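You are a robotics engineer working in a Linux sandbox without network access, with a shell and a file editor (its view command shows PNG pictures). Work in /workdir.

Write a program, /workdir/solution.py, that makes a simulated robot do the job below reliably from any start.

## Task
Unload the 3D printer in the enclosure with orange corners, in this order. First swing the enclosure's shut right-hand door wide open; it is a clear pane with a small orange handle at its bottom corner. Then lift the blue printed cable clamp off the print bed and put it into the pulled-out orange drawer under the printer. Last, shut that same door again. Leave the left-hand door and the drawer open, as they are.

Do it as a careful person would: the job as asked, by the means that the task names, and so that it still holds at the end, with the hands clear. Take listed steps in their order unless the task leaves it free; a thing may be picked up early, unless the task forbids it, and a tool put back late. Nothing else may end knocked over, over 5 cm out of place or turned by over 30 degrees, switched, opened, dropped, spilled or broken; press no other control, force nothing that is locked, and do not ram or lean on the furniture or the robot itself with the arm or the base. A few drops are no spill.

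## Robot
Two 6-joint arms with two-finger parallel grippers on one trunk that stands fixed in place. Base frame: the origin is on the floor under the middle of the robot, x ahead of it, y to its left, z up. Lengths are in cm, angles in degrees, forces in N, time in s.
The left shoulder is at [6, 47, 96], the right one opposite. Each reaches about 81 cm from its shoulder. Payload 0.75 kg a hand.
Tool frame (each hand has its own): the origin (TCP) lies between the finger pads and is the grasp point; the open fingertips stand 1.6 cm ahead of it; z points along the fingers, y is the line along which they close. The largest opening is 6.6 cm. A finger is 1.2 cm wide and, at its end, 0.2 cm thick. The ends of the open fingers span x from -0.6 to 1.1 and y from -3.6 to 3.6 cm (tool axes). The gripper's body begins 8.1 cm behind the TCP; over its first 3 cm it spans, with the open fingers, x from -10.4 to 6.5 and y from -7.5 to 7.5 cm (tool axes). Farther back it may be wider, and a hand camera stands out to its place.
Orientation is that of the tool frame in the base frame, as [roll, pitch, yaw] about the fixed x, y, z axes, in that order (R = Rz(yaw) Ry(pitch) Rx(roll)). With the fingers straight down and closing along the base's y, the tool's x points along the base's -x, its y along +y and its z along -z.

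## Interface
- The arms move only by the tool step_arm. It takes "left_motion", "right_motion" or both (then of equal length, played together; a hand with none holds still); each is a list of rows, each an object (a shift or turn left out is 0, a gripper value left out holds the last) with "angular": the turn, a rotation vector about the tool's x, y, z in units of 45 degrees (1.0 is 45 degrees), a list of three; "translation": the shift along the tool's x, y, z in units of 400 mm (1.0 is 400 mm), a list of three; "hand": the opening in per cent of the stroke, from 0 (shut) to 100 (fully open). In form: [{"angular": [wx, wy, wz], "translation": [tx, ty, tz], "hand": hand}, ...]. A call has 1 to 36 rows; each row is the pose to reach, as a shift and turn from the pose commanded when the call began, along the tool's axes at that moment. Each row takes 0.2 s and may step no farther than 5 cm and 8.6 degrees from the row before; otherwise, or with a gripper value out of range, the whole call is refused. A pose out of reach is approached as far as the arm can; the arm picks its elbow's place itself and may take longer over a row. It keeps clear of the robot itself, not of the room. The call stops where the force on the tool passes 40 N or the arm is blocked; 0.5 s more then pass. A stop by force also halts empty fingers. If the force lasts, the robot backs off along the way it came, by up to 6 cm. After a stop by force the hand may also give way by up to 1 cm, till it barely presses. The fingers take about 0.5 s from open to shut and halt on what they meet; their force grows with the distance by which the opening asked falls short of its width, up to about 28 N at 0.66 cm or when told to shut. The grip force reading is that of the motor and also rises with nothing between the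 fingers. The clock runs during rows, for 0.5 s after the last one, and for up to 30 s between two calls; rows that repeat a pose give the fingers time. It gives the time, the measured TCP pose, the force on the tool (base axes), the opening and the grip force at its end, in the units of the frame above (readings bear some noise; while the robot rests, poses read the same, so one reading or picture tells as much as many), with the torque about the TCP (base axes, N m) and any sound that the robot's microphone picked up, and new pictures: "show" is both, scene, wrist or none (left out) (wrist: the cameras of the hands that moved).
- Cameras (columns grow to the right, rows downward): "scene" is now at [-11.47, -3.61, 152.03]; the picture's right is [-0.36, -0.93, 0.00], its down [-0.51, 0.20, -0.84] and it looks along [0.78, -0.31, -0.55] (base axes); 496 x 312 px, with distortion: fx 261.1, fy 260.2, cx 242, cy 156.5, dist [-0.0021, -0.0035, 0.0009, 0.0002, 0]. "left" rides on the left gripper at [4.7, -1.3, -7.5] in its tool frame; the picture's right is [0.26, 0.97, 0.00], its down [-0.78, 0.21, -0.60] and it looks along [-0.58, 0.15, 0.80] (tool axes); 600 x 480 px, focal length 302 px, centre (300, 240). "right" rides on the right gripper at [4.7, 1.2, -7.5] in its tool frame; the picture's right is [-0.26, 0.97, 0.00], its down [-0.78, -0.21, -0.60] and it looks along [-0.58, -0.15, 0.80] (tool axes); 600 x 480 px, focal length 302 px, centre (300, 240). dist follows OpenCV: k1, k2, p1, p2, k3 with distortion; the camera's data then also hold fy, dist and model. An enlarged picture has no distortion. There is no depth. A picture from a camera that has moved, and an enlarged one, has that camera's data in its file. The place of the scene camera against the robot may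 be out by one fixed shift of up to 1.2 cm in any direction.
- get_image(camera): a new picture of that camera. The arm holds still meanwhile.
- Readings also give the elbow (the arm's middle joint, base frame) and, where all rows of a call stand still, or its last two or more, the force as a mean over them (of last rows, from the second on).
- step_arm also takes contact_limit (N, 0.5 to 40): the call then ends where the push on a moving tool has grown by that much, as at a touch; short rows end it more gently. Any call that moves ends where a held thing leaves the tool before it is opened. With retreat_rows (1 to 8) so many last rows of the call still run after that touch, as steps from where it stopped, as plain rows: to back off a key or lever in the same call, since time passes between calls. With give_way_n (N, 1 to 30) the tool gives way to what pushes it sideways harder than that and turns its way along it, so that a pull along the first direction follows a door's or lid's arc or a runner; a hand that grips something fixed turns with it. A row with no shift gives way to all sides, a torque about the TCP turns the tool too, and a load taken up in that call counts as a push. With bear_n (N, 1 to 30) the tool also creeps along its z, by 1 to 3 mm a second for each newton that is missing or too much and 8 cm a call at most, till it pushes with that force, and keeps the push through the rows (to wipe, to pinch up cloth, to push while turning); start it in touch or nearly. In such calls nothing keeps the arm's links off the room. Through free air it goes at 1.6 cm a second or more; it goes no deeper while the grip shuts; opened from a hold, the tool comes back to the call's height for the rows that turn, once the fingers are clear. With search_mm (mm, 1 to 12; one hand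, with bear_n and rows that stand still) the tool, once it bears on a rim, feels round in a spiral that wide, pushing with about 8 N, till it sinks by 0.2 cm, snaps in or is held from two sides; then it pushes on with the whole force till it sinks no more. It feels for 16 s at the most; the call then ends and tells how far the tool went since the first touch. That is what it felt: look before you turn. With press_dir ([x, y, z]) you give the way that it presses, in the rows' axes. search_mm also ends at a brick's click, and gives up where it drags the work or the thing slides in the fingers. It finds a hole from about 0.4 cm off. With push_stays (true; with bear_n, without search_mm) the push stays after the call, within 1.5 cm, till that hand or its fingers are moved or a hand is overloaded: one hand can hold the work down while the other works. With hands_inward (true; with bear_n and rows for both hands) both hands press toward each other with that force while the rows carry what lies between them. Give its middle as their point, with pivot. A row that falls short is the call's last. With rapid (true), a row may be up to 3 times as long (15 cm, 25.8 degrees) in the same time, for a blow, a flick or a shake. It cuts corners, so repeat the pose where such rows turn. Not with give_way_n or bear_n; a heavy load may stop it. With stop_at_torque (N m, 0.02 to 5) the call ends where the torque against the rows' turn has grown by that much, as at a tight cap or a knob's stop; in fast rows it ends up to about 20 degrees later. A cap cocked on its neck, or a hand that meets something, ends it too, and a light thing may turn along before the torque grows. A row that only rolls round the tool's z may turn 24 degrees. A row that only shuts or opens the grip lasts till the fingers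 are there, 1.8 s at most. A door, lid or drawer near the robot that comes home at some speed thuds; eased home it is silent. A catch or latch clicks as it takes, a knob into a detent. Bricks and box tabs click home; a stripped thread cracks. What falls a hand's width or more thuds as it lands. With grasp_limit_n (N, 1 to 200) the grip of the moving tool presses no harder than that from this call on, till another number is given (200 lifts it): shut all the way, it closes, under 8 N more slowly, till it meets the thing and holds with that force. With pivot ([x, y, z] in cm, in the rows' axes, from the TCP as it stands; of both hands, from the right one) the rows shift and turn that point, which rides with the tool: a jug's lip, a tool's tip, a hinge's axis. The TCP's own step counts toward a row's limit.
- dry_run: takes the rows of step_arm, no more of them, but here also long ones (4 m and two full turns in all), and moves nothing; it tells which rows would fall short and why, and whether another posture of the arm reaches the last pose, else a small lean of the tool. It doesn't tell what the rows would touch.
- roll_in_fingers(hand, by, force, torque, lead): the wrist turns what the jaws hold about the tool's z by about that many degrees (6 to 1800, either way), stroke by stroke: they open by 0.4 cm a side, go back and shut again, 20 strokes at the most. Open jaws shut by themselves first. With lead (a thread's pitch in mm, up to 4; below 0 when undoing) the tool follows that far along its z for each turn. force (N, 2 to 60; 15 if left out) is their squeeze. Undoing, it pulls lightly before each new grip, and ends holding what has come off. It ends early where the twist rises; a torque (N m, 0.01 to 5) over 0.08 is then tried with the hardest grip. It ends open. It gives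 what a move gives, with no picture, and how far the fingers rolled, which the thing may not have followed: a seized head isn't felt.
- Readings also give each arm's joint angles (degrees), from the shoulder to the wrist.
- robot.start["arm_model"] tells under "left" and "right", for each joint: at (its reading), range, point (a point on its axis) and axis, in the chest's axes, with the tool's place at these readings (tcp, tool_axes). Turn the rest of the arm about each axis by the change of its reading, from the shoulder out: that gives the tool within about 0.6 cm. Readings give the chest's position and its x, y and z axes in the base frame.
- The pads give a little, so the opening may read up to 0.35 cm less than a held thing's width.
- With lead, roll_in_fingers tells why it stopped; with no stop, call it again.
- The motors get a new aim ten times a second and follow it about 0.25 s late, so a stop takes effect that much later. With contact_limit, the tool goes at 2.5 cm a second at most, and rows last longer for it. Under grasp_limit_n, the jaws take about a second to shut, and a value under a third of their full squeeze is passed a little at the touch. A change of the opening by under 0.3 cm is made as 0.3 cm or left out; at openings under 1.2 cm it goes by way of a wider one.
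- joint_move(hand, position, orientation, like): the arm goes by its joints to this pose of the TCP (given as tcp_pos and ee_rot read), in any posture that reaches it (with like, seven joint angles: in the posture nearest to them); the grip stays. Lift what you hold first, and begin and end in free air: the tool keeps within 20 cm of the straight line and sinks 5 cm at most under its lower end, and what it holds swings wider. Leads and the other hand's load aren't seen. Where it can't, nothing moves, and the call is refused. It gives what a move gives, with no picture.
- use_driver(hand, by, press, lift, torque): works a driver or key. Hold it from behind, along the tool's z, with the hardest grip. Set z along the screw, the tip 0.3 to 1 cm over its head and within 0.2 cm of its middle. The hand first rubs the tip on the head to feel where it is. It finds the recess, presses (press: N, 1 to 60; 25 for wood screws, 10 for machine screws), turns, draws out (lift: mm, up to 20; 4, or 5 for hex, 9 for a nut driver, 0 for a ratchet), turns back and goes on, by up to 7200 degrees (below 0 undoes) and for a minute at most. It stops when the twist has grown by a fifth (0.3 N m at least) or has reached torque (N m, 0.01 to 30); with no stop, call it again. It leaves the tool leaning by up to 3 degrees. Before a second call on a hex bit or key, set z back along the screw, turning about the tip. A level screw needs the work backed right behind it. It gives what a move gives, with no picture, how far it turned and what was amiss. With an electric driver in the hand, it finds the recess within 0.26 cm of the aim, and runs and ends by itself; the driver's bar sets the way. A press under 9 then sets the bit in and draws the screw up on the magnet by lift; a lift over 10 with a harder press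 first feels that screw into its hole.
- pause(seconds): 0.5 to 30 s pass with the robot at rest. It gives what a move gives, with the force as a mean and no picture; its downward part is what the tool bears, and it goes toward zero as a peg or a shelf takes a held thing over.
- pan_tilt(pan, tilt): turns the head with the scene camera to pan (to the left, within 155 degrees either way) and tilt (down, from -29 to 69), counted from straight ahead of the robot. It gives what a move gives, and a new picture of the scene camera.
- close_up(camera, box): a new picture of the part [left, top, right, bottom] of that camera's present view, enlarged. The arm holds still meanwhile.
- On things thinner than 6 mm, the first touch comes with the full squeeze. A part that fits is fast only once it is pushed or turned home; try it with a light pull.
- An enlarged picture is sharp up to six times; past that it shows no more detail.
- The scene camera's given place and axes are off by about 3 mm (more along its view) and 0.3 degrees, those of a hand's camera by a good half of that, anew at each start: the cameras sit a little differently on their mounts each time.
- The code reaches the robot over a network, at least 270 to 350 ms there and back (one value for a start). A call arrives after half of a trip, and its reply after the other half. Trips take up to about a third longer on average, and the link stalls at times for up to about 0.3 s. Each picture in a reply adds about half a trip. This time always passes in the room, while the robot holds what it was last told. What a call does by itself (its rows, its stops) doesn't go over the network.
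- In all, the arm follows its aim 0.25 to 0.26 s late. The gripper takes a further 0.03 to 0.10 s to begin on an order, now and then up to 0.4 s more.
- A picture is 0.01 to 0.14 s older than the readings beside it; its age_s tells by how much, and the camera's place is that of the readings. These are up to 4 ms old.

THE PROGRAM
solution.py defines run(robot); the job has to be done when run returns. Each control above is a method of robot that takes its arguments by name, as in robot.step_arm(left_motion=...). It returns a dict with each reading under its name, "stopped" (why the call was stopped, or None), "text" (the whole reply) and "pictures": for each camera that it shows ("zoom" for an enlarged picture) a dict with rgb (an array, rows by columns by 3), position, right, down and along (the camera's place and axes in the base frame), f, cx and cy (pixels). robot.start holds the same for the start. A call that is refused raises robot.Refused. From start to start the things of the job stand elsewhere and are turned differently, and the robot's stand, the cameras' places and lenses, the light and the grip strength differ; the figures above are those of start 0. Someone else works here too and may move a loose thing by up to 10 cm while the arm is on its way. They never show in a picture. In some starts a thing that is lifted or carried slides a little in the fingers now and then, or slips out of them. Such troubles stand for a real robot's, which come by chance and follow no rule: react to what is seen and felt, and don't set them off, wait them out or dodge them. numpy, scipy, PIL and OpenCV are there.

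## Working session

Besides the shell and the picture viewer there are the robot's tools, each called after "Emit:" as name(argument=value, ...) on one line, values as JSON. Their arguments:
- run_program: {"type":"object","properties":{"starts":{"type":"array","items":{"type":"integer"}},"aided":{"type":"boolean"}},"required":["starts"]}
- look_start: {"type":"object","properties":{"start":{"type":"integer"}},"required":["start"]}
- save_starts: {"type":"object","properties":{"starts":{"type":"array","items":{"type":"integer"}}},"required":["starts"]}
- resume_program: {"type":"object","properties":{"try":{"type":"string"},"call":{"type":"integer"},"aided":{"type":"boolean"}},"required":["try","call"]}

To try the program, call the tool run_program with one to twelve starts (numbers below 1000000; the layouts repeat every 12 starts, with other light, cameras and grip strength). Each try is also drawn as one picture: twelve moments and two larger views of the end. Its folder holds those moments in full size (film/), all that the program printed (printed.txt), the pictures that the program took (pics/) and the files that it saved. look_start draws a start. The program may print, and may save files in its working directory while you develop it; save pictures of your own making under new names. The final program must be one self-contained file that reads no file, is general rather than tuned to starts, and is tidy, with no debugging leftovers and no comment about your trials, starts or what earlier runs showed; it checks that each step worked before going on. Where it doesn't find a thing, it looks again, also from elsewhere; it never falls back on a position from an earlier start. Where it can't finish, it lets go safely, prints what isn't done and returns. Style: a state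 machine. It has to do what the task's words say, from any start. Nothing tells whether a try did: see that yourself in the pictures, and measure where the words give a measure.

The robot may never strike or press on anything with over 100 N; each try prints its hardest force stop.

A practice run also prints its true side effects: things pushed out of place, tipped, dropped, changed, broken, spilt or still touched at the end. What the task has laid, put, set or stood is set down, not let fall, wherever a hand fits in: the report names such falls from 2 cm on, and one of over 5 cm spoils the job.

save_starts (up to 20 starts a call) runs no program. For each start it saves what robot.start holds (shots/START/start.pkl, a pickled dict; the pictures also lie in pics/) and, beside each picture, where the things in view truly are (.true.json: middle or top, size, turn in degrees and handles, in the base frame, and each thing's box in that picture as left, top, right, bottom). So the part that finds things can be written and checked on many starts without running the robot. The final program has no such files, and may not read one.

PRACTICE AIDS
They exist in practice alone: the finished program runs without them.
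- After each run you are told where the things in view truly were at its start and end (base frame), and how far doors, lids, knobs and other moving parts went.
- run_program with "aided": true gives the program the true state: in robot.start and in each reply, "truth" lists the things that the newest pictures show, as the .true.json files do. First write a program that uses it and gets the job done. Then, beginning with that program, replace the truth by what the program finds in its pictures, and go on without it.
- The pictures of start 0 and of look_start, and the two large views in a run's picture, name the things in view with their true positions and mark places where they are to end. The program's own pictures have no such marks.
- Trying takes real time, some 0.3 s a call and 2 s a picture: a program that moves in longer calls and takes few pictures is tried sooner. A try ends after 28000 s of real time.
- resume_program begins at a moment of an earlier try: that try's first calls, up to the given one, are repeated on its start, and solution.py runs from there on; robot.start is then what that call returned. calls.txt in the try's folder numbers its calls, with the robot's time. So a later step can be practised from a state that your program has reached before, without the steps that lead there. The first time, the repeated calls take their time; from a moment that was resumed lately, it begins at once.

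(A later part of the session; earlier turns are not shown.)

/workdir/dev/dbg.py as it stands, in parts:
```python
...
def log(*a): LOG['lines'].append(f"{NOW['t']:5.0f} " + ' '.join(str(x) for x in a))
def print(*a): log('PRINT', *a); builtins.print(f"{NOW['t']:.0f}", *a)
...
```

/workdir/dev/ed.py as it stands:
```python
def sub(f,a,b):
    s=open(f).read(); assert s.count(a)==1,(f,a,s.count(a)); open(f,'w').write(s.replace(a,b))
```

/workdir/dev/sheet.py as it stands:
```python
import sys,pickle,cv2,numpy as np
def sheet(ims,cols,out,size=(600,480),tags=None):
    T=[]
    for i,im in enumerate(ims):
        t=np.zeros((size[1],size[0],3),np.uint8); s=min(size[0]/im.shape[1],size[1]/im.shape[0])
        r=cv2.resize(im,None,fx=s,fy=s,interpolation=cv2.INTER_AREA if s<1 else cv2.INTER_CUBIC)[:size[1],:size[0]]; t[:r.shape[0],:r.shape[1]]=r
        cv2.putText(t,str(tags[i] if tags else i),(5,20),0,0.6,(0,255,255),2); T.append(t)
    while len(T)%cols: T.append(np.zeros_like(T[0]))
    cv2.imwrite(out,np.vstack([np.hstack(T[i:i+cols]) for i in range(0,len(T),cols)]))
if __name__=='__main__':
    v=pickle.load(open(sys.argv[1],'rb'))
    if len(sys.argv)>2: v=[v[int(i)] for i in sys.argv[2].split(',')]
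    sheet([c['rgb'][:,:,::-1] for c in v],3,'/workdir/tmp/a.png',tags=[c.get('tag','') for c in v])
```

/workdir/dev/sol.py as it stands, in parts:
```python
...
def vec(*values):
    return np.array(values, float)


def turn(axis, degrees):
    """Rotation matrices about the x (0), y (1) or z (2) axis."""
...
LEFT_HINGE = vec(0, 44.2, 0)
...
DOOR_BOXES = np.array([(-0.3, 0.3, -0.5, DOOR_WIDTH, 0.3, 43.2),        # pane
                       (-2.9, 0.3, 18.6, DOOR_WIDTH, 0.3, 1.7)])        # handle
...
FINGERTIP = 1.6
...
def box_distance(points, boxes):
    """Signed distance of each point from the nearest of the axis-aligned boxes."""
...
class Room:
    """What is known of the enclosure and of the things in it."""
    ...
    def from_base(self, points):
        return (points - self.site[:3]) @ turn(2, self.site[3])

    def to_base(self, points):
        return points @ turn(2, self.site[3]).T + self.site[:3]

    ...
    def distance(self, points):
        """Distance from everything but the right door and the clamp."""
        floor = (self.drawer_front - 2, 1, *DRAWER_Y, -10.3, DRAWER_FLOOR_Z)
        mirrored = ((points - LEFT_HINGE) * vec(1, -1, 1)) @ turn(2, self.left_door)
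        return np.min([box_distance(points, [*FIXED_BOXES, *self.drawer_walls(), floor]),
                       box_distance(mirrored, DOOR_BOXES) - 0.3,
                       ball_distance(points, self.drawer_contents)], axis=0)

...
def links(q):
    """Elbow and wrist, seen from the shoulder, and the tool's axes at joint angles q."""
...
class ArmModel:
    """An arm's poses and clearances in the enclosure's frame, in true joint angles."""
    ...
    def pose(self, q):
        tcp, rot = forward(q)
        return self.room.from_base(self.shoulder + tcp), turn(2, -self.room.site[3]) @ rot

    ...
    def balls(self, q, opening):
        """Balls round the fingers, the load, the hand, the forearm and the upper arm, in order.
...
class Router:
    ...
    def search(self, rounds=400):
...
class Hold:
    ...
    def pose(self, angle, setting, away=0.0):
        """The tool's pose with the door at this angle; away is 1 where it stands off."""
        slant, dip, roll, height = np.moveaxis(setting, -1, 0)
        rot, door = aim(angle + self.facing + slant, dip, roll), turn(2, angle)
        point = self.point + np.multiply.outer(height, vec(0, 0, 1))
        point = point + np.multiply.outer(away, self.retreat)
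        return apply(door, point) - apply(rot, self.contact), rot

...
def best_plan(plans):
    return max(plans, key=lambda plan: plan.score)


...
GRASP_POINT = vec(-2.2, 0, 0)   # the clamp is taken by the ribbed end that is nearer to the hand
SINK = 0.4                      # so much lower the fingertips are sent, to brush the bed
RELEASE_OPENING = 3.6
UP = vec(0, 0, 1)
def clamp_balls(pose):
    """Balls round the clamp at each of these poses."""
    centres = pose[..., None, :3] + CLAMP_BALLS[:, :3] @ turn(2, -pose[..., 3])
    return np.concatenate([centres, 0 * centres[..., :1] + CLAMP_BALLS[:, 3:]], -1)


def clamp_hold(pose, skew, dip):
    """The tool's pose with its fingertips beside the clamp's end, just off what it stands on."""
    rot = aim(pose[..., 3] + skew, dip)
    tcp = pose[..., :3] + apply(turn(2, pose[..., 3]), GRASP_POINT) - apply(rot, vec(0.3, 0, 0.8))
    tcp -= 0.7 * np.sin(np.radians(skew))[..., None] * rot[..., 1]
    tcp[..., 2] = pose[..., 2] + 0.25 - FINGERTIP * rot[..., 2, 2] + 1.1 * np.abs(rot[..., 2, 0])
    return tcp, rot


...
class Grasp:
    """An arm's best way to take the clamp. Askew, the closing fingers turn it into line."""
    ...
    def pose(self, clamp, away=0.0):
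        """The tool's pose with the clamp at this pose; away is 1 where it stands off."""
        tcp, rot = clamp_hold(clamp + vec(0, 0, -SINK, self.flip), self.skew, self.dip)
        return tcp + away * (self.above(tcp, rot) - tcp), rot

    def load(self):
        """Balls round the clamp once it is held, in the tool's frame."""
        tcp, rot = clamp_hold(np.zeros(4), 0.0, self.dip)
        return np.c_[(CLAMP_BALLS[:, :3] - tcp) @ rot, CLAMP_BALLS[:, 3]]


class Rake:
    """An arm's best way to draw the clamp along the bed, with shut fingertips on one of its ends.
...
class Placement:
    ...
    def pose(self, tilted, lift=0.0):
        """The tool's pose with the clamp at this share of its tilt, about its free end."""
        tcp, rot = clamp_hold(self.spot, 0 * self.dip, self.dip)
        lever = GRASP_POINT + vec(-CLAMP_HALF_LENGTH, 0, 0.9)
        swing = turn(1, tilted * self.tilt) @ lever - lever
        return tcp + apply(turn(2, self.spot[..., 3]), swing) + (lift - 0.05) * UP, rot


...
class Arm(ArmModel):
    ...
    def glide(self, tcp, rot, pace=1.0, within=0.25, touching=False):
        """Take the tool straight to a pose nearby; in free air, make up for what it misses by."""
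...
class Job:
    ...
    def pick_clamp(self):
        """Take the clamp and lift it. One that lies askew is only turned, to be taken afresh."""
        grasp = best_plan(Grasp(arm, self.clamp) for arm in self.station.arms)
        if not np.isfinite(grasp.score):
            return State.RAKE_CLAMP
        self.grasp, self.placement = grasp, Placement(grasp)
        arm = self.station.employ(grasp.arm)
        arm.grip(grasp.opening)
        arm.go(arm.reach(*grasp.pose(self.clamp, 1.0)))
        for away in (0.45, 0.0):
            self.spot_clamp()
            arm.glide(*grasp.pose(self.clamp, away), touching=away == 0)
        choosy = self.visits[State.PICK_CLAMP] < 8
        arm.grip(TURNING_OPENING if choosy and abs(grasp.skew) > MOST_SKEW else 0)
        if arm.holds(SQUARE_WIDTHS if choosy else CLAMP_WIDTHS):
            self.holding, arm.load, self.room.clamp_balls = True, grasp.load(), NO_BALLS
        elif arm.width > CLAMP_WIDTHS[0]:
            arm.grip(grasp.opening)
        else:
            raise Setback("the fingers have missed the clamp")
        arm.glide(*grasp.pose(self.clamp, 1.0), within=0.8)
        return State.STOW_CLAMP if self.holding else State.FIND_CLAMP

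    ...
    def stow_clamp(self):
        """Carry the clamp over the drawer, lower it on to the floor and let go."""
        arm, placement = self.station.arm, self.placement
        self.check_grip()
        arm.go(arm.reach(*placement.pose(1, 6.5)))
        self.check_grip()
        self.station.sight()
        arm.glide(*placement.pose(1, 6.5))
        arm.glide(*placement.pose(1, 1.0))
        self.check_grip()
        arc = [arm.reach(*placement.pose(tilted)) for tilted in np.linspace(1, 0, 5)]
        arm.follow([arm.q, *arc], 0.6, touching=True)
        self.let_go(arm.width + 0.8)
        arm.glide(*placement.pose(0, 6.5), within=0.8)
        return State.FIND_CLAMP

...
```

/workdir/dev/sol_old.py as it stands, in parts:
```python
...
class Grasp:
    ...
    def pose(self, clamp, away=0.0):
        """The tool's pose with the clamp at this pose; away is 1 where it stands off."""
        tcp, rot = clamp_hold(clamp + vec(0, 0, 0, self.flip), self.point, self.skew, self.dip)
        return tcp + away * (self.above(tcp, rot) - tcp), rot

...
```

```bash
cd /workdir/dev; sed -n 96,125p ../runs/032_start221/log.txt | cut -c1-170; echo; sed -n 100,120p ../runs/032_start259/log.txt | cut -c1-260; cat > h1.py <<'EOF'
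import sys,pickle,numpy as np,re
from sol import *
from show import load
np.set_printoptions(precision=1,suppress=True,linewidth=200)
def gaps(run,t,site,ld=105):
    M=[m for m in load(run)['moves'] if abs(m['t']-t)<0.6][0]
    room=Room(site); arm=ArmModel(room,vec(6,47 if M['hand']=='left' else -47,96),np.tile([-180.,180],(6,1)))
    q=M['path']; c,r=arm.balls(q,0); p=room.from_base(c)
    m=((p-LEFT_HINGE)*vec(1,-1,1))@turn(2,ld)
    g=box_distance(m,DOOR_BOXES)-r
    for k in range(0,len(q),3): j=g[k].argmin(); print(k,q[k],'gap %.1f ball %d of %d r %.1f'%(g[k,j],j,len(r),r[j]),p[k,j],m[k,j])
gaps('32:221',169,(49.4,-19.6,93,0)); print()
gaps('32:259',222,(49.4,-9.6,93,0))
EOF
python h1.py
```

```text
  134   grip 6.6 -> 6.6 
  134   route 12 len 233 gap 1.8 cpu 1.0
  151   l p=[ 9.25 20.14 10.96] miss=[ 0.45 -0.18 -1.06] e=39 up=1 trim=[-0.12  0.04  0.82] F=[-20.  24.  -4.] w=6.6 
  151   fit 28 [0. 0. 0. 0. 0. 0.] 0 0.0
  151   fit 29 [0. 0. 0. 0. 0. 0.] 0 0.0
  151   fit 30 [ 0.22  0.09  0.08 -0.    0.   -1.77] 75 0.88
  151   clamp [ 13.4   18.87   6.5  140.  ] -> [ 13.62  18.96   6.58 138.23] overlap 0.81 -> 0.89  TRUE clamp [13.4 18.9  7.5] yaw -39 tilt 0 door 127.9
  153   l p=[10.32 20.32  9.33] miss=[ 0.02 -0.02 -0.56] e=41 up=1 trim=[-0.14  0.06  1.39] F=[ 4. -7.  4.] w=6.6 
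  155   l p=[10.22 20.5  10.56] miss=[-0.08  0.16  0.66] e=40 up=0 trim=[-0.08 -0.06  1.2 ] F=[ 6. -8. -5.] w=6.6 
  156   l p=[10.28 20.32  9.87] miss=[-0.02 -0.02 -0.03] e=39 up=1 trim=[-0.06 -0.04  1.23] F=[-12.  16.  -1.] w=6.6 
  156   fit 31 [0. 0. 0. 0. 0. 0.] 0 0.0
  156   fit 32 [0. 0. 0. 0. 0. 0.] 0 0.0
  156   fit 33 [-0.08  0.03  0.07  0.    0.    0.39] 76 0.89
  156   clamp [ 13.62  18.96   6.58 138.23] -> [ 13.53  19.     6.65 138.62] overlap 0.85 -> 0.85  TRUE clamp [13.4 18.9  7.5] yaw -39 tilt 0 door 127.9
  158   l p=[10.77 19.6   9.12] miss=[-0.46 -0.59  0.97] e=36 up=1 trim=[-0.06 -0.04  1.23] F=[-24.  27.  -1.] w=6.6 T
  160   grip 0 -> 2.41 
  164   l p=[ 9.05 20.46 12.65] miss=[ 0.08 -0.1   0.48] e=40 up=0 trim=[-0.16  0.09  1.07] F=[ 22. -28.   2.] w=2.41 
  164 == STOW_CLAMP  TRUE clamp [12.4 19.8 11.5] yaw -7 tilt 0 door 127.9
  164   route 9 len 60 gap 1.6 cpu 0.3
  169   l p=[-6.7  14.01  1.89] miss=[-0.05  0.25  0.28] e=53 up=1 trim=[-0.12 -0.17  0.78] F=[-19.  22.  -4.] w=2.41  MOVED orange enclosure left door 105.0 -> 108.2
  169   fit 34 [ 0.21  0.1   0.08 -0.05 -0.5  -0.01] 73 0.7
  169   calib site [ 49.77 -19.95  92.9   -0.1 ] off [ 0.09  0.02  0.08 -0.55 -0.64 -1.86] mount [-0.06  0.01  0.19 -0.07 -0.06 -0.05] chi 7.9
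  172   l p=[-6.67 13.7   1.23] miss=[-0.01 -0.06 -0.38] e=53 up=1 trim=[-0.11 -0.12  1.16] F=[ 2. -1.  3.] w=2.39 
  173   l p=[-6.7  13.93  1.3 ] miss=[-0.05  0.17 -0.31] e=53 up=0 trim=[-0.08 -0.29  1.25] F=[ 8. -9. -4.] w=2.39 
  175   l p=[-6.69 13.73  1.91] miss=[-0.04 -0.03  0.3 ] e=52 up=0 trim=[-0.05 -0.27  0.95] F=[ 1. -4. -5.] w=2.39 
  177   l p=[-6.49 13.6   2.33] miss=[ 0.16 -0.16  0.72] e=51 up=0 trim=[-0.22 -0.12  0.23] F=[ 17. -22.   3.] w=2.39 
  179   l p=[-6.59 13.87 -4.4 ] miss=[ 0.07  0.12 -0.51] e=60 up=1 trim=[-0.3  -0.24  0.73] F=[ 2. -4.  7.] w=2.39 
  181   l p=[-6.72 14.02 -4.38] miss=[-0.06  0.26 -0.49] e=60 up=0 trim=[-0.26 -0.47  0.86] F=[ 3. -3. -7.] w=2.39 
  182   l p=[-6.74 13.72 -3.84] miss=[-0.08 -0.04  0.05] e=59 up=0 trim=[-0.19 -0.44  0.8 ] F=[-4.  6. -8.] w=2.39 
  186   l p=[-6.9  14.72 -6.69] miss=[ 0.17 -0.31  1.07] e=66 up=1 trim=[-0.19 -0.44  0.8 ] F=[ 4. -4. 10.] w=2.38 T

  183   route 15 len 306 gap 2.1 cpu 3.2
  201   l p=[10.35 22.14 13.53] miss=[ 0.33 -0.14  0.21] e=33 up=1 trim=[-0.2  -0.02 -0.13] F=[-23.  16.  -9.] w=5.79 
  201   fit 28 [0. 0. 0. 0. 0. 0.] 0 0.0
  201   fit 29 [0. 0. 0. 0. 0. 0.] 0 0.0
  201   fit 30 [ 0.41  0.69  0.1  -0.   -0.    0.85] 55 0.73
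  201   clamp [ 13.64  20.94   6.5  152.21] -> [ 14.05  21.62   6.61 153.07] overlap 0.45 -> 0.84  TRUE clamp [13.7 20.9  7.5] yaw 154 tilt 0 door 127.7
  204   l p=[11.   22.79 10.76] miss=[-0.2   0.09  0.1 ] e=41 up=0 trim=[-0.01 -0.1  -0.14] F=[ 20. -15.   4.] w=5.79 
  206   l p=[11.27 22.62 10.49] miss=[ 0.07 -0.09 -0.17] e=39 up=1 trim=[-0.09 -0.01  0.02] F=[-25.  19. -10.] w=5.79 
  207   l p=[11.01 22.85 10.28] miss=[-0.18  0.14 -0.37] e=40 up=0 trim=[ 0.07 -0.11  0.13] F=[ 17. -11.   0.] w=5.79 
  209   l p=[11.34 22.59 11.84] miss=[ 0.14 -0.11  1.18] e=38 up=0 trim=[-0.08  0.01 -1.04] F=[ -8.   5. -10.] w=5.79 
  209   fit 31 [0. 0. 0. 0. 0. 0.] 0 0.0
  209   fit 32 [0. 0. 0. 0. 0. 0.] 0 0.0
  209   fit 33 [-0.03  0.02 -0.05 -0.   -0.    0.2 ] 52 0.63
  209   clamp [ 14.05  21.62   6.61 153.07] -> [ 14.02  21.64   6.56 153.27] overlap 0.78 -> 0.80  TRUE clamp [13.7 20.9  7.5] yaw 154 tilt 0 door 127.7
  211   l p=[11.73 22.3   8.4 ] miss=[-0.06 -0.25  0.05] e=45 up=1 trim=[-0.08  0.01 -1.04] F=[ 9. -8. 16.] w=5.81 T MOVED textured steel sheet [65.2  9.9 99.5] -> [65.5  9.9 99.5] MOVED orange enclosure print bed -15.0 -> -14.7
  213   grip 0 -> 2.45 
  216   l p=[10.2  22.91 12.31] miss=[-0.17 -0.02 -1.06] e=40 up=1 trim=[0.09 0.02 0.01] F=[-17.  12.  -7.] w=2.43 
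  218   l p=[10.49 22.95 13.48] miss=[0.11 0.03 0.11] e=34 up=1 trim=[-0.02  0.   -0.11] F=[-26.  20. -12.] w=2.43 
  218 == STOW_CLAMP  TRUE clamp [12.4 21.2 12.5] yaw 159 tilt 2 door 127.7
  218   route 12 len 58 gap 1.8 cpu 0.2
  222   l p=[-7.08 14.9  -0.88] miss=[-0.   -0.1   0.18] e=88 up=1 trim=[-0.01  0.1  -0.29] F=[ 3. -1.  6.] w=2.43  MOVED orange enclosure left door 105.0 -> 105.2
0 [-51.4  46.6  40.4  54.1  49.4 -61.5] gap 1.6 ball 30 of 39 r 5.3 [-27.3  46.4  19.3] [ 5.  26.9 19.3]
3 [-52.2  45.1  40.6  50.3  49.9 -59. ] gap 2.0 ball 30 of 39 r 5.3 [-27.8  46.5  19.9] [ 5.  27.4 19.9]
6 [-52.7  43.5  42.8  48.3  49.3 -52.6] gap 2.4 ball 30 of 39 r 5.3 [-28.3  46.7  20.7] [ 4.9 28.  20.7]
9 [-53.2  41.8  45.   46.3  48.6 -46.2] gap 2.6 ball 29 of 39 r 5.0 [-27.   44.6  21.6] [ 6.6 26.2 21.6]
12 [-53.8  40.1  47.3  44.4  48.  -39.8] gap 2.9 ball 29 of 39 r 5.0 [-27.5  44.9  22.2] [ 6.4 26.8 22.2]
15 [-54.3  38.4  49.5  42.4  47.3 -33.4] gap 3.1 ball 29 of 39 r 5.0 [-28.   45.2  22.9] [ 6.3 27.4 22.9]
18 [-54.8  36.8  51.8  40.4  46.7 -27. ] gap 3.4 ball 29 of 39 r 5.0 [-28.6  45.6  23.5] [ 6.1 28.  23.5]
21 [-55.3  35.1  54.   38.5  46.1 -20.6] gap 3.8 ball 29 of 39 r 5.0 [-29.1  45.9  24.2] [ 5.9 28.6 24.2]
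24 [-55.9  33.4  56.3  36.5  45.4 -14.2] gap 4.1 ball 29 of 39 r 5.0 [-29.7  46.3  24.8] [ 5.6 29.2 24.8]
27 [-56.4  31.7  58.5  34.6  44.8  -7.8] gap 4.5 ball 29 of 39 r 5.0 [-30.2  46.7  25.4] [ 5.4 29.8 25.4]
30 [-56.9  30.1  60.8  32.6  44.1  -1.5] gap 4.8 ball 28 of 39 r 4.6 [-29.1  44.7  25.9] [ 7.1 28.2 25.9]
33 [-57.5  28.4  63.   30.6  43.5   4.9] gap 5.0 ball 28 of 39 r 4.6 [-29.7  45.1  26.4] [ 6.8 28.9 26.4]
36 [-57.9  26.9  65.1  28.8  42.9  10.8] gap 5.3 ball 28 of 39 r 4.6 [-30.2  45.5  26.9] [ 6.5 29.5 26.9]
39 [-57.2  28.6  64.8  22.8  43.1  11. ] gap 4.9 ball 28 of 39 r 4.6 [-29.5  45.1  26.1] [ 6.8 28.7 26.1]
42 [-56.3  30.5  64.6  16.5  43.3  11.2] gap 4.5 ball 28 of 39 r 4.6 [-28.8  44.7  25.3] [ 7.  27.9 25.3]
45 [-55.5  32.4  64.2  10.3  43.6  11.6] gap 4.1 ball 29 of 39 r 5.0 [-29.8  46.8  24.8] [ 5.2 29.4 24.8]
48 [-54.8  34.1  62.5   5.6  45.2  14.2] gap 3.6 ball 29 of 39 r 5.0 [-29.1  46.4  24.1] [ 5.4 28.7 24.1]
51 [-54.1  35.9  60.7   1.   46.7  16.8] gap 3.2 ball 29 of 39 r 5.0 [-28.5  46.   23.5] [ 5.6 28.  23.5]
54 [-53.4  37.6  58.9  -3.6  48.3  19.3] gap 2.8 ball 29 of 39 r 5.0 [-27.9  45.7  22.8] [ 5.8 27.3 22.8]
57 [-52.7  39.4  57.2  -8.2  49.8  21.9] gap 2.4 ball 29 of 39 r 5.0 [-27.3  45.4  22.1] [ 5.9 26.7 22.1]
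60 [-52.   41.1  55.4 -12.9  51.4  24.5] gap 2.0 ball 29 of 39 r 5.0 [-26.7  45.2  21.3] [ 6.  26.  21.3]

0 [-35.5  40.7  34.   12.1  71.6 -21. ] gap 2.0 ball 31 of 39 r 5.3 [-26.2  44.4  19.5] [ 6.6 25.4 19.5]
3 [-36.4  39.6  36.    8.9  70.6 -17.3] gap 2.4 ball 31 of 39 r 5.3 [-26.7  44.3  19.9] [ 6.8 25.8 19.9]
6 [-37.4  38.3  38.4   5.3  69.5 -13.2] gap 2.7 ball 30 of 39 r 5.3 [-24.9  42.5  22.9] [ 8.1 23.6 22.9]
9 [-38.4  36.9  40.7   1.7  68.4  -9. ] gap 3.1 ball 30 of 39 r 5.3 [-25.5  42.4  23.4] [ 8.3 24.2 23.4]
12 [-39.4  35.6  43.1  -2.   67.3  -4.9] gap 3.4 ball 30 of 39 r 5.3 [-26.2  42.4  23.9] [ 8.5 24.8 23.9]
15 [-40.4  34.3  45.4  -5.6  66.1  -0.7] gap 3.8 ball 30 of 39 r 5.3 [-26.8  42.5  24.4] [ 8.6 25.4 24.4]
18 [-41.4  32.9  47.8  -9.3  65.    3.4] gap 4.2 ball 30 of 39 r 5.3 [-27.4  42.5  24.9] [ 8.7 26.  24.9]
21 [-42.5  31.6  50.2 -12.9  63.9   7.6] gap 4.5 ball 30 of 39 r 5.3 [-28.1  42.6  25.4] [ 8.8 26.7 25.4]
24 [-43.5  30.3  52.5 -16.5  62.8  11.7] gap 4.9 ball 30 of 39 r 5.3 [-28.7  42.7  25.9] [ 8.9 27.3 25.9]
27 [-43.4  29.7  55.7 -17.   61.3  14.6] gap 4.9 ball 30 of 39 r 5.3 [-28.8  42.9  26.1] [ 8.8 27.5 26.1]
30 [-43.2  29.   59.2 -17.4  59.6  17.6] gap 4.9 ball 30 of 39 r 5.3 [-29.   43.1  26.4] [ 8.6 27.7 26.4]
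33 [-43.1  28.3  62.7 -17.9  58.   20.6] gap 4.9 ball 30 of 39 r 5.3 [-29.2  43.3  26.6] [ 8.4 27.9 26.6]
36 [-42.9  27.7  66.1 -18.3  56.4  23.5] gap 4.9 ball 30 of 39 r 5.3 [-29.3  43.5  26.8] [ 8.3 28.2 26.8]
39 [-42.8  27.   69.6 -18.7  54.7  26.5] gap 4.9 ball 30 of 39 r 5.3 [-29.5  43.7  27. ] [ 8.1 28.4 27. ]
42 [-42.6  26.4  73.  -19.1  53.1  29.5] gap 4.9 ball 30 of 39 r 5.3 [-29.7  44.   27.2] [ 7.9 28.6 27.2]
45 [-42.5  25.7  76.5 -19.6  51.5  32.5] gap 4.8 ball 29 of 39 r 5.0 [-27.7  42.2  26.8] [ 9.1 26.2 26.8]
48 [-42.4  25.1  80.  -20.   49.8  35.5] gap 4.8 ball 29 of 39 r 5.0 [-27.9  42.4  26.9] [ 8.9 26.5 26.9]
51 [-42.2  24.4  83.4 -20.4  48.2  38.5] gap 4.8 ball 29 of 39 r 5.0 [-28.1  42.7  26.9] [ 8.7 26.7 26.9]
54 [-42.1  23.8  86.9 -20.8  46.6  41.5] gap 4.7 ball 29 of 39 r 5.0 [-28.3  43.   27. ] [ 8.5 27.  27. ]
57 [-42.4  24.2  87.7 -23.1  42.9  44.2] gap 4.8 ball 29 of 39 r 5.0 [-28.2  42.8  26.8] [ 8.7 26.9 26.8]
```

```bash
cd /workdir/dev; cat > h2.py <<'EOF'
import sys,pickle,numpy as np,re,glob
from sol import *
np.set_printoptions(precision=1,suppress=True,linewidth=200)
PIV={0:(54.4,-19.6),1:(49.4,10.4),2:(49.4,-19.6),3:(49.4,-19.6),5:(49.4,-19.6),4:(44.4,5.4),9:(44.4,5.4),10:(44.4,5.4),6:(49.4,-14.6),7:(49.4,-9.6),8:(44.4,-24.6),11:(44.4,-24.6)}
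rows=[]
for f in sorted(sum((glob.glob(f'../runs/{p}/log.pkl') for p in sys.argv[1:]),[])):
    st=int(re.search(r'start(\d+)',f).group(1)); L=pickle.load(open(f,'rb'))
    room=Room((*PIV[st%12],93,0)); best=None
    sets=[float(l.split()[-1]) for l in L['lines'] if ' setting ' in l and l.split()[-1]!='None'][:2]
    ld=105 if abs(sets[1]-105)<2 else sets[1]
    for M in L['moves']:
        if M['hand']!='left': continue
        arm=ArmModel(room,vec(6,47,96),np.tile([-180.,180],(6,1)))
        q=np.r_[M['path'],[M['q']+M['offsets']]]; c,r=arm.balls(q,4); p=room.from_base(c)
        m=((p-LEFT_HINGE)*vec(1,-1,1))@turn(2,ld)
        g=box_distance(m,DOOR_BOXES)-r
        k,j=np.unravel_index(g.argmin(),g.shape)
        if best is None or g[k,j]<best[0]:
            # lateral and radial position of the door's edge in the arm's plane
            edge=room.to_base(LEFT_HINGE+(turn(2,ld)@vec(0,21.8,0))*vec(1,-1,1))-arm.shoulder
            e=edge@turn(2,q[k,0]); el=links(q[k])[0]@turn(2,q[k,0])
            best=(g[k,j],f"{f[8:-8]:13s} L{st%12:<2d} t {M['t']:.0f} gap {g[k,j]:.1f} ball {j} end {k==len(q)-1} edge radial {e[0]:.1f} lateral {e[1]:.1f} elbow radial {el[0]:.1f} q {q[k]} door {ld} "+('MOVED' if any('MOVED orange enclosure left' in l for l in L['lines']) else ''))
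    if best: rows.append(best)
for r in sorted(rows)[:24]: print(r[1])
EOF
python h2.py '02[3-9]*' '03*'
```

```text
029_start103  L7  t 159 gap -3.3 ball 12 end False edge radial 58.8 lateral 0.2 elbow radial 20.8 q [-35.1  31.6  52.1   9.9  61.6 -17.1] door -12.86 
032_start221  L5  t 164 gap 0.8 ball 30 end False edge radial 27.2 lateral 6.3 elbow radial 27.5 q [-49.9  52.9  36.1  54.6  46.9 -62.7] door 105 MOVED
030_start209  L5  t 136 gap 1.3 ball 28 end False edge radial 27.3 lateral 5.9 elbow radial 20.1 q [-49.1  29.8  73.   53.3  43.4 -70. ] door 105 
031_start235  L7  t 145 gap 1.3 ball 30 end True edge radial 22.3 lateral 6.9 elbow radial 22.4 q [-34.   35.7  51.4   8.   60.1 -15.5] door 105 
024_start29   L5  t 131 gap 1.3 ball 27 end True edge radial 27.3 lateral 5.8 elbow radial 18.9 q [-48.8  27.   79.2  59.8  36.9 -74.7] door 105 
030_start206  L2  t 162 gap 1.4 ball 30 end False edge radial 27.1 lateral 6.7 elbow radial 25.6 q [-50.7  45.7  64.1 -19.2  39.8  33.7] door 105 
032_start247  L7  t 148 gap 1.4 ball 29 end False edge radial 22.6 lateral 6.5 elbow radial 18.4 q [-37.4  25.7  78.7  37.5  28.2 -47.2] door 100.23 
025_start38   L2  t 189 gap 1.5 ball 30 end False edge radial 27.1 lateral 6.8 elbow radial 25.5 q [-50.9  45.1  67.5 -24.3  33.8  38.1] door 105 
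029_start134  L2  t 134 gap 1.5 ball 29 end False edge radial 27.1 lateral 6.8 elbow radial 24.4 q [-50.9  41.7  57.8 -13.6  50.2  24.5] door 105 
031_start218  L2  t 168 gap 1.5 ball 30 end False edge radial 27.1 lateral 6.9 elbow radial 25.5 q [-51.1  45.4  66.5 -18.9  37.3  32.9] door 105 
032_start259  L7  t 160 gap 1.6 ball 30 end False edge radial 22.2 lateral 7.1 elbow radial 21.1 q [-34.6  32.4  59.5  12.   51.5 -19.4] door 105 MOVED
029_start170  L2  t 160 gap 1.7 ball 30 end False edge radial 27.0 lateral 7.0 elbow radial 25.4 q [-51.5  44.8  68.1 -18.9  36.3  33.8] door 105 
023_start31   L7  t 162 gap 1.9 ball 30 end False edge radial 22.1 lateral 7.4 elbow radial 22.0 q [-35.4  34.7  52.4  13.8  61.6 -26.4] door 105 
032_start211  L7  t 154 gap 1.9 ball 30 end False edge radial 22.2 lateral 7.2 elbow radial 20.5 q [-34.9  30.9  62.3  12.8  48.4 -20.5] door 105 
031_start211  L7  t 147 gap 1.9 ball 30 end True edge radial 22.2 lateral 7.3 elbow radial 20.6 q [-35.   31.   62.4  12.8  48.5 -20.7] door 105 
031_start223  L7  t 148 gap 2.0 ball 30 end True edge radial 22.1 lateral 7.5 elbow radial 22.4 q [-35.7  35.9  52.   12.1  60.  -23.1] door 105 
031_start228  L0  t 140 gap 2.0 ball 29 end False edge radial 31.3 lateral 6.9 elbow radial 26.2 q [-43.9  47.8  37.   29.6  53.6 -40.6] door 105 
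030_start211  L7  t 146 gap 2.0 ball 30 end True edge radial 22.1 lateral 7.4 elbow radial 20.6 q [-35.3  31.1  61.2  12.3  49.9 -20. ] door 105 
025_start36   L0  t 165 gap 2.0 ball 29 end False edge radial 31.3 lateral 7.1 elbow radial 26.7 q [-44.3  49.6  34.   32.3  57.9 -43. ] door 105 
023_start29   L5  t 133 gap 2.1 ball 29 end True edge radial 27.0 lateral 7.2 elbow radial 24.9 q [-51.9  43.4  43.4  45.   75.3 -70.9] door 105 
030_start208  L4  t 132 gap 2.2 ball 25 end True edge radial 16.5 lateral 9.8 elbow radial 23.6 q [ -5.1  39.3  30.8 -17.   98.4  53.3] door 105 
030_start216  L0  t 199 gap 2.3 ball 29 end False edge radial 31.2 lateral 7.6 elbow radial 28.1 q [-45.2  55.3  32.5  45.   38.2 -50.1] door 105 
029_start124  L4  t 139 gap 2.4 ball 25 end False edge radial 16.5 lateral 9.9 elbow radial 24.1 q [ -5.5  40.8  28.6 -17.7  99.9  55.6] door 105 
030_start214  L10 t 7 gap 2.5 ball 14 end False edge radial 15.4 lateral 11.5 elbow radial 0.6 q [-11.3 -10.1  80.3   0.  110.1 -11.2] door 105 
```

```bash
cd /workdir/dev; grep -n "grasp " ../runs/032_start221/log.txt; cat > h3.py <<'EOF'
import sys,pickle,numpy as np,importlib
S=importlib.import_module(sys.argv[1]); globals().update(vars(S))
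PIV={0:(54.4,-19.6),1:(49.4,10.4),2:(49.4,-19.6),3:(49.4,-19.6),5:(49.4,-19.6),4:(44.4,5.4),9:(44.4,5.4),10:(44.4,5.4),6:(49.4,-14.6),7:(49.4,-9.6),8:(44.4,-24.6),11:(44.4,-24.6)}
import glob,json
st=pickle.load(open('../shots/100/start.pkl','rb')); lim=np.delete(st['arm_model']['left']['range'],2,axis=0)
CL={}
for s in range(108,120):
    T=json.load(open(glob.glob(f'../shots/{s}/pics/*scene*.true.json')[0]))
    T=T if isinstance(T,list) else T.get('things',T)
    c=[t for t in T if t['name']=='blue cable clamp']
    if c: CL[s%12]=vec(c[0]['centre'][0]-PIV[s%12][0],c[0]['centre'][1]-PIV[s%12][1],6.5,c[0]['yaw']+90)
rng=np.random.default_rng(0)
for L in sorted(CL):
    room=Room((*PIV[L],93,0)); room.door=127; room.left_door=float(sys.argv[2])
    arms=[ArmModel(room,vec(6,y,96),lim) for y in (47,-47)]
    def plan(c):
        room.clamp_balls=clamp_balls(c)
        g=best_plan(Grasp(a,c) for a in arms)
        if np.isfinite(g.score): return g
        r=best_plan(Rake(a,c) for a in arms)
        return r if np.isfinite(r.score) else None
    g=plan(CL[L]); res=''
    for k in range(int(sys.argv[3])):
        while True:
            a=rng.uniform(0,6.28); c=CL[L]+rng.uniform(5,10)*vec(np.cos(a),np.sin(a),0,0)
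            if 6<c[0]<27 and 9<c[1]<30: break
        p=plan(c); res+='X' if p is None else 'r' if isinstance(p,Rake) else 't' if abs(p.skew)>32 else '.'
    print(L,CL[L].round(1),(arms.index(g.arm),'score %.1f gap %.1f skew %d dip %d'%(g.score,g.gap,g.skew,g.dip)) if isinstance(g,Grasp) else g,res,flush=True)
EOF
cp sol.py sol_a.py
cat > /tmp/e.py <<'EOF'
from ed import sub
sub('p3.py', '''SINK = 0.4                      # so much lower the fingertips are sent, to brush the bed
''', '')
sub('p3.py', '''clamp + vec(0, 0, -SINK, self.flip)''', '''clamp + vec(0, 0, 0, self.flip)''')
sub('p3.py', '''pose[..., 2] + 0.25 - FINGERTIP''', '''pose[..., 2] - FINGERTIP''')
sub('p3.py', '''beside the clamp's end, just off what it stands on."""''', '''beside the clamp's end, down at what it stands on."""''')
sub('p3.py', '''(lift - 0.05) * UP''', '''(lift + 0.25) * UP''')
sub('p1.py', '''box_distance(mirrored, DOOR_BOXES) - 0.3''', '''box_distance(mirrored, DOOR_BOXES) - 0.7''')
sub('p6.py', '''            arm.glide(*grasp.pose(self.clamp, away), touching=away == 0)''', '''            arm.glide(*grasp.pose(self.clamp, away), within=0.5, touching=away == 0)''')
sub('p6.py', '''        arm.glide(*placement.pose(1, 6.5))
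        arm.glide(*placement.pose(1, 1.0))
''', '''        arm.glide(*placement.pose(1, 6.5), within=0.6)
        arm.glide(*placement.pose(1, 1.0), within=0.35)
''')
EOF
PYTHONPATH=. python /tmp/e.py; ./build.sh dbg.py; (python h3.py sol_a 105 25 > /tmp/a.txt &  python h3.py sol 105 25 > /tmp/b.txt; wait); cat /tmp/a.txt /tmp/b.txt
```

```text
62:  105   grasp left score 0.3 gap 1.8 skew 32 dip 34
63:  105   grasp right score -1.0 gap 2.2 skew 48 dip 20
93:  134   grasp left score -1.2 gap 0.7 skew 32 dip 24
94:  134   grasp right score -1.4 gap 1.1 skew 48 dip 28
0 [  8.6  23.7   6.5 -15. ] (0, 'score 1.4 gap 1.8 skew 0 dip 40') .....t.Xrr...rr..rXXXr.X.
1 [ 13.8  12.7   6.5 -50. ] (0, 'score 1.8 gap 2.1 skew 0 dip 56') .........................
2 [  8.6  28.    6.5 -18. ] (0, 'score 0.4 gap 1.8 skew 24 dip 30') rtr.t...X.......Xrttr....
3 [ 9.5 15.   6.5 47. ] (1, 'score 1.0 gap 1.9 skew -24 dip 52') .t....t...t...ttt....tttr
4 [ 17.1  28.    6.5 -64. ] (0, 'score 1.5 gap 1.9 skew 0 dip 70') .........................
5 [  6.5  26.    6.5 -37. ] (0, 'score 0.3 gap 1.8 skew 28 dip 30') trt.tX...t.ttt..tXt.rt.t.
6 [10.6 17.8  6.5 24. ] (1, 'score 1.2 gap 2.2 skew 0 dip 34') .....t....r......r...t..t
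7 [ 10.8  21.3   6.5 116. ] (0, 'score 0.4 gap 1.8 skew 48 dip 56') t.tt.rtrt..ttrt.r.t.r.ttr
8 [ 14.3  24.1   6.5 148. ] (1, 'score -0.0 gap 2.0 skew 48 dip 40') ...rttttrX.t.t.ttt..rt.rr
9 [14.4 16.3  6.5 13. ] (0, 'score 1.8 gap 2.1 skew 0 dip 56') .........................
10 [ 11.   18.5   6.5 154. ] (0, 'score 1.8 gap 2.1 skew 0 dip 56') .........................
11 [14.3 21.8  6.5  0. ] (1, 'score 1.3 gap 2.1 skew 4 dip 40') r.............t.......r..
0 [  8.6  23.7   6.5 -15. ] (0, 'score 1.3 gap 1.9 skew 4 dip 40') .....trXrX...rr..rXXXr.X.
1 [ 13.8  12.7   6.5 -50. ] (0, 'score 1.8 gap 1.8 skew 0 dip 56') .........................
2 [  8.6  28.    6.5 -18. ] (0, 'score 0.3 gap 1.8 skew 24 dip 24') rtrrt...X......tXrtrX....
3 [ 9.5 15.   6.5 47. ] (1, 'score 1.0 gap 1.8 skew -24 dip 52') .t....t...t...ttt....tttr
4 [ 17.1  28.    6.5 -64. ] (0, 'score 1.3 gap 1.7 skew 0 dip 70') .........................
5 [  6.5  26.    6.5 -37. ] (0, 'score 0.2 gap 1.8 skew 32 dip 28') trr.tX.ttt.trtt.tXt.rt.t.
6 [10.6 17.8  6.5 24. ] (1, 'score 1.3 gap 1.9 skew 0 dip 36') ..r..t....r......r...r..t
7 [ 10.8  21.3   6.5 116. ] (0, 'score 0.3 gap 1.8 skew 48 dip 50') tttttrtrt..ttrt.rtt.r.trr
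8 [ 14.3  24.1   6.5 148. ] (1, 'score -0.0 gap 1.8 skew 48 dip 40') ...rttttrX.t.t.ttt..rt.rr
9 [14.4 16.3  6.5 13. ] (0, 'score 1.8 gap 1.8 skew 0 dip 56') .........................
10 [ 11.   18.5   6.5 154. ] (0, 'score 1.8 gap 1.8 skew 0 dip 56') .........................
11 [14.3 21.8  6.5  0. ] (1, 'score 1.3 gap 1.9 skew 4 dip 42') r.............t.......r..
```

Emit:
run_program(starts=[221,261,262,263,264,265,266,267,268,269,270,271], aided=true)

```text
start 221: the program ran to its end; ended at 297 s after 106 calls; force stops 0; side effects: none; picture: runs/033_start221/film.png
truly, at the start (base frame, cm): orange enclosure right door middle [49.4, -8.9, 114.6], turned to 0.0 degrees (shut 0.0, open 130.0); blue cable clamp middle [55.9, 6.4, 100.5], turned -127.0 degrees; orange tool drawer middle [45.3, -7.4, 84.0], slid to 13.0 (shut 0.0, open 16.0); orange enclosure left door middle [39.1, 27.4, 114.6], turned to 105.0 degrees (shut 0.0, open 130.0); orange enclosure power button middle [49.0, 27.7, 97.9], slid to -0.0 (shut 0.0, open 0.3); black enclosure left door middle [44.3, -51.1, 123.0], turned to 99.0 degrees (shut 0.0, open 130.0); hex key middle [41.0, -7.2, 83.3], turned -86.0 degrees; stubby screwdriver middle [47.5, -7.2, 84.7], turned -95.0 degrees; black enclosure power button middle [53.6, -50.0, 102.6], slid to -0.0 (shut 0.0, open 0.3); orange enclosure printer dial middle [52.7, 8.4, 96.9], turned to -50.0 degrees (shut -50.0, open 50.0); pink nozzle label middle [56.4, -47.4, 136.6], turned -90.0 degrees
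truly, at the end (base frame, cm): orange enclosure right door middle [49.4, -8.9, 114.6], turned to 0.0 degrees (shut 0.0, open 130.0); blue cable clamp middle [42.9, -3.9, 84.0], turned -26.0 degrees; orange tool drawer middle [45.3, -7.4, 84.0], slid to 13.0 (shut 0.0, open 16.0); black enclosure left door middle [44.3, -51.1, 123.0], turned to 99.0 degrees (shut 0.0, open 130.0); orange enclosure left door middle [39.1, 27.4, 114.6], turned to 105.0 degrees (shut 0.0, open 130.0); black enclosure power button middle [53.6, -50.0, 102.6], slid to -0.0 (shut 0.0, open 0.3); orange enclosure power button middle [49.0, 27.7, 97.9], slid to -0.0 (shut 0.0, open 0.3); pink nozzle label middle [56.4, -47.4, 136.6], turned -90.0 degrees; black enclosure printer dial middle [56.8, -69.8, 101.4], turned to -50.0 degrees (shut -50.0, open 50.0)
truly, parts that move: orange enclosure right door turns from 0 (shut) to 130 (open) degrees: 0 at the start, 0 to 128.1 on the way, 0 at the end; orange tool drawer slides from 0 (shut) to 160 (open) mm: 130 at the start, 130 to 130 on the way, 130 at the end; orange enclosure left door turns from 0 (shut) to 130 (open) degrees: 105 at the start, 105 to 105 on the way, 105 at the end; orange enclosure power button slides from 0 (shut) to 3 (open) mm: -0 at the start, -0 to -0 on the way, -0 at the end; black enclosure left door turns from 0 (shut) to 130 (open) degrees: 99 at the start, 99 to 99 on the way, 99 at the end; black enclosure power button slides from 0 (shut) to 3 (open) mm: -0 at the start, -0 to -0 on the way, -0 at the end; orange enclosure printer dial turns from -50 (shut) to 50 (open) degrees: -50 at the start, -50 to -50 on the way, -50 at the end; black enclosure printer dial turns from -50 (shut) to 50 (open) degrees: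 -50 at the start, -50 to -50 on the way, -50 at the end
122 Setback in PICK_CLAMP: the clamp is no longer where it was
297 Done: the clamp is in the drawer and the door is shut.

start 261: the program ran to its end; ended at 251 s after 86 calls; force stops 0; side effects: none; picture: runs/033_start261/film.png
truly, at the start (base frame, cm): orange enclosure right door middle [44.4, 16.1, 114.6], turned to 0.0 degrees (shut 0.0, open 130.0); blue cable clamp middle [58.8, 21.7, 100.5], turned -77.0 degrees; orange tool drawer middle [40.3, 17.6, 84.0], slid to 13.0 (shut 0.0, open 16.0); orange enclosure left door middle [34.1, 52.4, 114.6], turned to 105.0 degrees (shut 0.0, open 130.0); black enclosure left door middle [39.3, -26.1, 123.0], turned to 99.0 degrees (shut 0.0, open 130.0); black enclosure right door middle [49.0, -62.0, 123.0], turned to 0.0 degrees (shut 0.0, open 130.0); orange enclosure printer dial middle [47.7, 33.4, 96.9], turned to -50.0 degrees (shut -50.0, open 50.0); black enclosure printer dial middle [51.9, -44.8, 101.4], turned to -50.0 degrees (shut -50.0, open 50.0); orange enclosure power button middle [44.0, 52.7, 97.9], slid to -0.0 (shut 0.0, open 0.3); black enclosure printer stop key middle [51.3, -57.0, 100.3], slid to -0.0 (shut 0.0, open 0.2); black enclosure printer start key middle [52.8, -57.0, 101.9], slid to -0.0 (shut 0.0, open 0.2); black enclosure power button middle [48.6, -25.0, 102.6], slid to -0.0 (shut 0.0, open 0.3); textured steel sheet middle [60.2, 24.9, 99.5], turned -90.0 degrees; orange enclosure print bed middle [61.0, 24.9, 98.9], slid to -15.0 (shut -15.0, open 5.0); pink nozzle label middle [51.4, -22.4, 136.6], turned -90.0 degrees; stubby screwdriver middle [42.5, 17.8, 84.7], turned -95.0 degrees
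truly, at the end (base frame, cm): orange enclosure right door middle [44.4, 16.1, 114.6], turned to -0.0 degrees (shut 0.0, open 130.0); blue cable clamp middle [38.6, 21.0, 84.0], turned -26.0 degrees; orange tool drawer middle [40.3, 17.6, 84.0], slid to 13.0 (shut 0.0, open 16.0); orange enclosure left door middle [34.1, 52.4, 114.6], turned to 105.0 degrees (shut 0.0, open 130.0); orange enclosure power button middle [44.0, 52.7, 97.9], slid to -0.0 (shut 0.0, open 0.3); black enclosure left door middle [39.3, -26.1, 123.0], turned to 99.0 degrees (shut 0.0, open 130.0); black enclosure printer dial middle [51.9, -44.8, 101.4], turned to -50.0 degrees (shut -50.0, open 50.0); orange enclosure printer dial middle [47.7, 33.4, 96.9], turned to -50.0 degrees (shut -50.0, open 50.0); black enclosure right door middle [49.0, -62.0, 123.0], turned to 0.0 degrees (shut 0.0, open 130.0); black enclosure printer stop key middle [51.3, -57.0, 100.3], slid to -0.0 (shut 0.0, open 0.2); black enclosure printer start key middle [52.8, -57.0, 101.9], slid to -0.0 (shut 0.0, open 0.2); black enclosure power button middle [48.6, -25.0, 102.6], slid to -0.0 (shut 0.0, open 0.3); hex key middle [36.0, 17.8, 83.3], turned -86.0 degrees; orange nozzle drawer middle [53.3, 35.5, 84.0], slid to 0.0 (shut 0.0, open 16.0); stubby screwdriver middle [42.5, 17.8, 84.7], turned -95.0 degrees
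truly, parts that move: orange enclosure right door turns from 0 (shut) to 130 (open) degrees: 0 at the start, 0 to 129.2 on the way, -0 at the end; orange tool drawer slides from 0 (shut) to 160 (open) mm: 130 at the start, 130 to 130 on the way, 130 at the end; orange enclosure left door turns from 0 (shut) to 130 (open) degrees: 105 at the start, 105 to 105 on the way, 105 at the end; black enclosure left door turns from 0 (shut) to 130 (open) degrees: 99 at the start, 99 to 99 on the way, 99 at the end; black enclosure right door turns from 0 (shut) to 130 (open) degrees: 0 at the start, 0 to 0 on the way, 0 at the end; orange enclosure printer dial turns from -50 (shut) to 50 (open) degrees: -50 at the start, -50 to -50 on the way, -50 at the end; black enclosure printer dial turns from -50 (shut) to 50 (open) degrees: -50 at the start, -50 to -50 on the way, -50 at the end; orange enclosure power button slides from 0 (shut) to 3 (open) mm: -0 at the start, -0 to -0 on the way, -0 at the end
250 Done: the clamp is in the drawer and the door is shut.

start 262: the program ran to its end; ended at 230 s after 85 calls; force stops 0; side effects: none; picture: runs/033_start262/film.png
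truly, at the start (base frame, cm): orange enclosure right door middle [44.4, 16.1, 114.6], turned to 0.0 degrees (shut 0.0, open 130.0); blue cable clamp middle [55.4, 23.9, 100.5], turned 64.0 degrees; orange tool drawer middle [40.3, 17.6, 84.0], slid to 13.0 (shut 0.0, open 16.0); black enclosure left door middle [39.3, -26.1, 123.0], turned to 99.0 degrees (shut 0.0, open 130.0); orange enclosure left door middle [34.1, 52.4, 114.6], turned to 105.0 degrees (shut 0.0, open 130.0); black enclosure right door middle [49.0, -62.0, 123.0], turned to 0.0 degrees (shut 0.0, open 130.0); black enclosure printer dial middle [51.9, -44.8, 101.4], turned to -50.0 degrees (shut -50.0, open 50.0); orange enclosure printer dial middle [47.7, 33.4, 96.9], turned to -50.0 degrees (shut -50.0, open 50.0); orange enclosure printer start key middle [48.6, 21.2, 97.4], slid to -0.0 (shut 0.0, open 0.2); orange enclosure printer stop key middle [47.1, 21.2, 95.8], slid to -0.0 (shut 0.0, open 0.2); black enclosure printer stop key middle [51.3, -57.0, 100.3], slid to -0.0 (shut 0.0, open 0.2); black enclosure printer start key middle [52.8, -57.0, 101.9], slid to -0.0 (shut 0.0, open 0.2); black enclosure power button middle [48.6, -25.0, 102.6], slid to -0.0 (shut 0.0, open 0.3); orange enclosure power button middle [44.0, 52.7, 97.9], slid to -0.0 (shut 0.0, open 0.3); textured steel sheet middle [60.2, 24.9, 99.5], turned -90.0 degrees; orange enclosure print bed middle [61.0, 24.9, 98.9], slid to -15.0 (shut -15.0, open 5.0)
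truly, at the end (base frame, cm): orange enclosure right door middle [44.4, 16.1, 114.6], turned to -0.0 degrees (shut 0.0, open 130.0); blue cable clamp middle [38.2, 17.3, 84.0], turned 25.0 degrees; orange tool drawer middle [40.3, 17.6, 84.0], slid to 13.0 (shut 0.0, open 16.0); orange enclosure left door middle [34.1, 52.4, 114.6], turned to 105.0 degrees (shut 0.0, open 130.0); orange enclosure power button middle [44.0, 52.7, 97.9], slid to -0.0 (shut 0.0, open 0.3); black enclosure left door middle [39.3, -26.1, 123.0], turned to 99.0 degrees (shut 0.0, open 130.0); black enclosure printer dial middle [51.9, -44.8, 101.4], turned to -50.0 degrees (shut -50.0, open 50.0); orange enclosure printer dial middle [47.7, 33.4, 96.9], turned to -50.0 degrees (shut -50.0, open 50.0); black enclosure right door middle [49.0, -62.0, 123.0], turned to 0.0 degrees (shut 0.0, open 130.0); black enclosure printer stop key middle [51.3, -57.0, 100.3], slid to -0.0 (shut 0.0, open 0.2); black enclosure printer start key middle [52.8, -57.0, 101.9], slid to -0.0 (shut 0.0, open 0.2); black enclosure power button middle [48.6, -25.0, 102.6], slid to -0.0 (shut 0.0, open 0.3); hex key middle [36.0, 17.8, 83.3], turned -86.0 degrees; stubby screwdriver middle [42.5, 17.8, 84.7], turned -95.0 degrees; orange nozzle drawer middle [53.3, 35.5, 84.0], slid to 0.0 (shut 0.0, open 16.0)
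truly, parts that move: orange enclosure right door turns from 0 (shut) to 130 (open) degrees: 0 at the start, 0 to 130 on the way, -0 at the end; orange tool drawer slides from 0 (shut) to 160 (open) mm: 130 at the start, 130 to 130 on the way, 130 at the end; black enclosure left door turns from 0 (shut) to 130 (open) degrees: 99 at the start, 99 to 99 on the way, 99 at the end; orange enclosure left door turns from 0 (shut) to 130 (open) degrees: 105 at the start, 105 to 105 on the way, 105 at the end; black enclosure right door turns from 0 (shut) to 130 (open) degrees: 0 at the start, 0 to 0 on the way, 0 at the end; black enclosure printer dial turns from -50 (shut) to 50 (open) degrees: -50 at the start, -50 to -50 on the way, -50 at the end; orange enclosure printer dial turns from -50 (shut) to 50 (open) degrees: -50 at the start, -50 to -50 on the way, -50 at the end; orange enclosure printer start key slides from 0 (shut) to 2 (open) mm: -0 at the start, -0 to -0 on the way, -0 at the end
230 Done: the clamp is in the drawer and the door is shut.

start 263: the program ran to its end; ended at 247 s after 83 calls; force stops 0; side effects: none; picture: runs/033_start263/film.png
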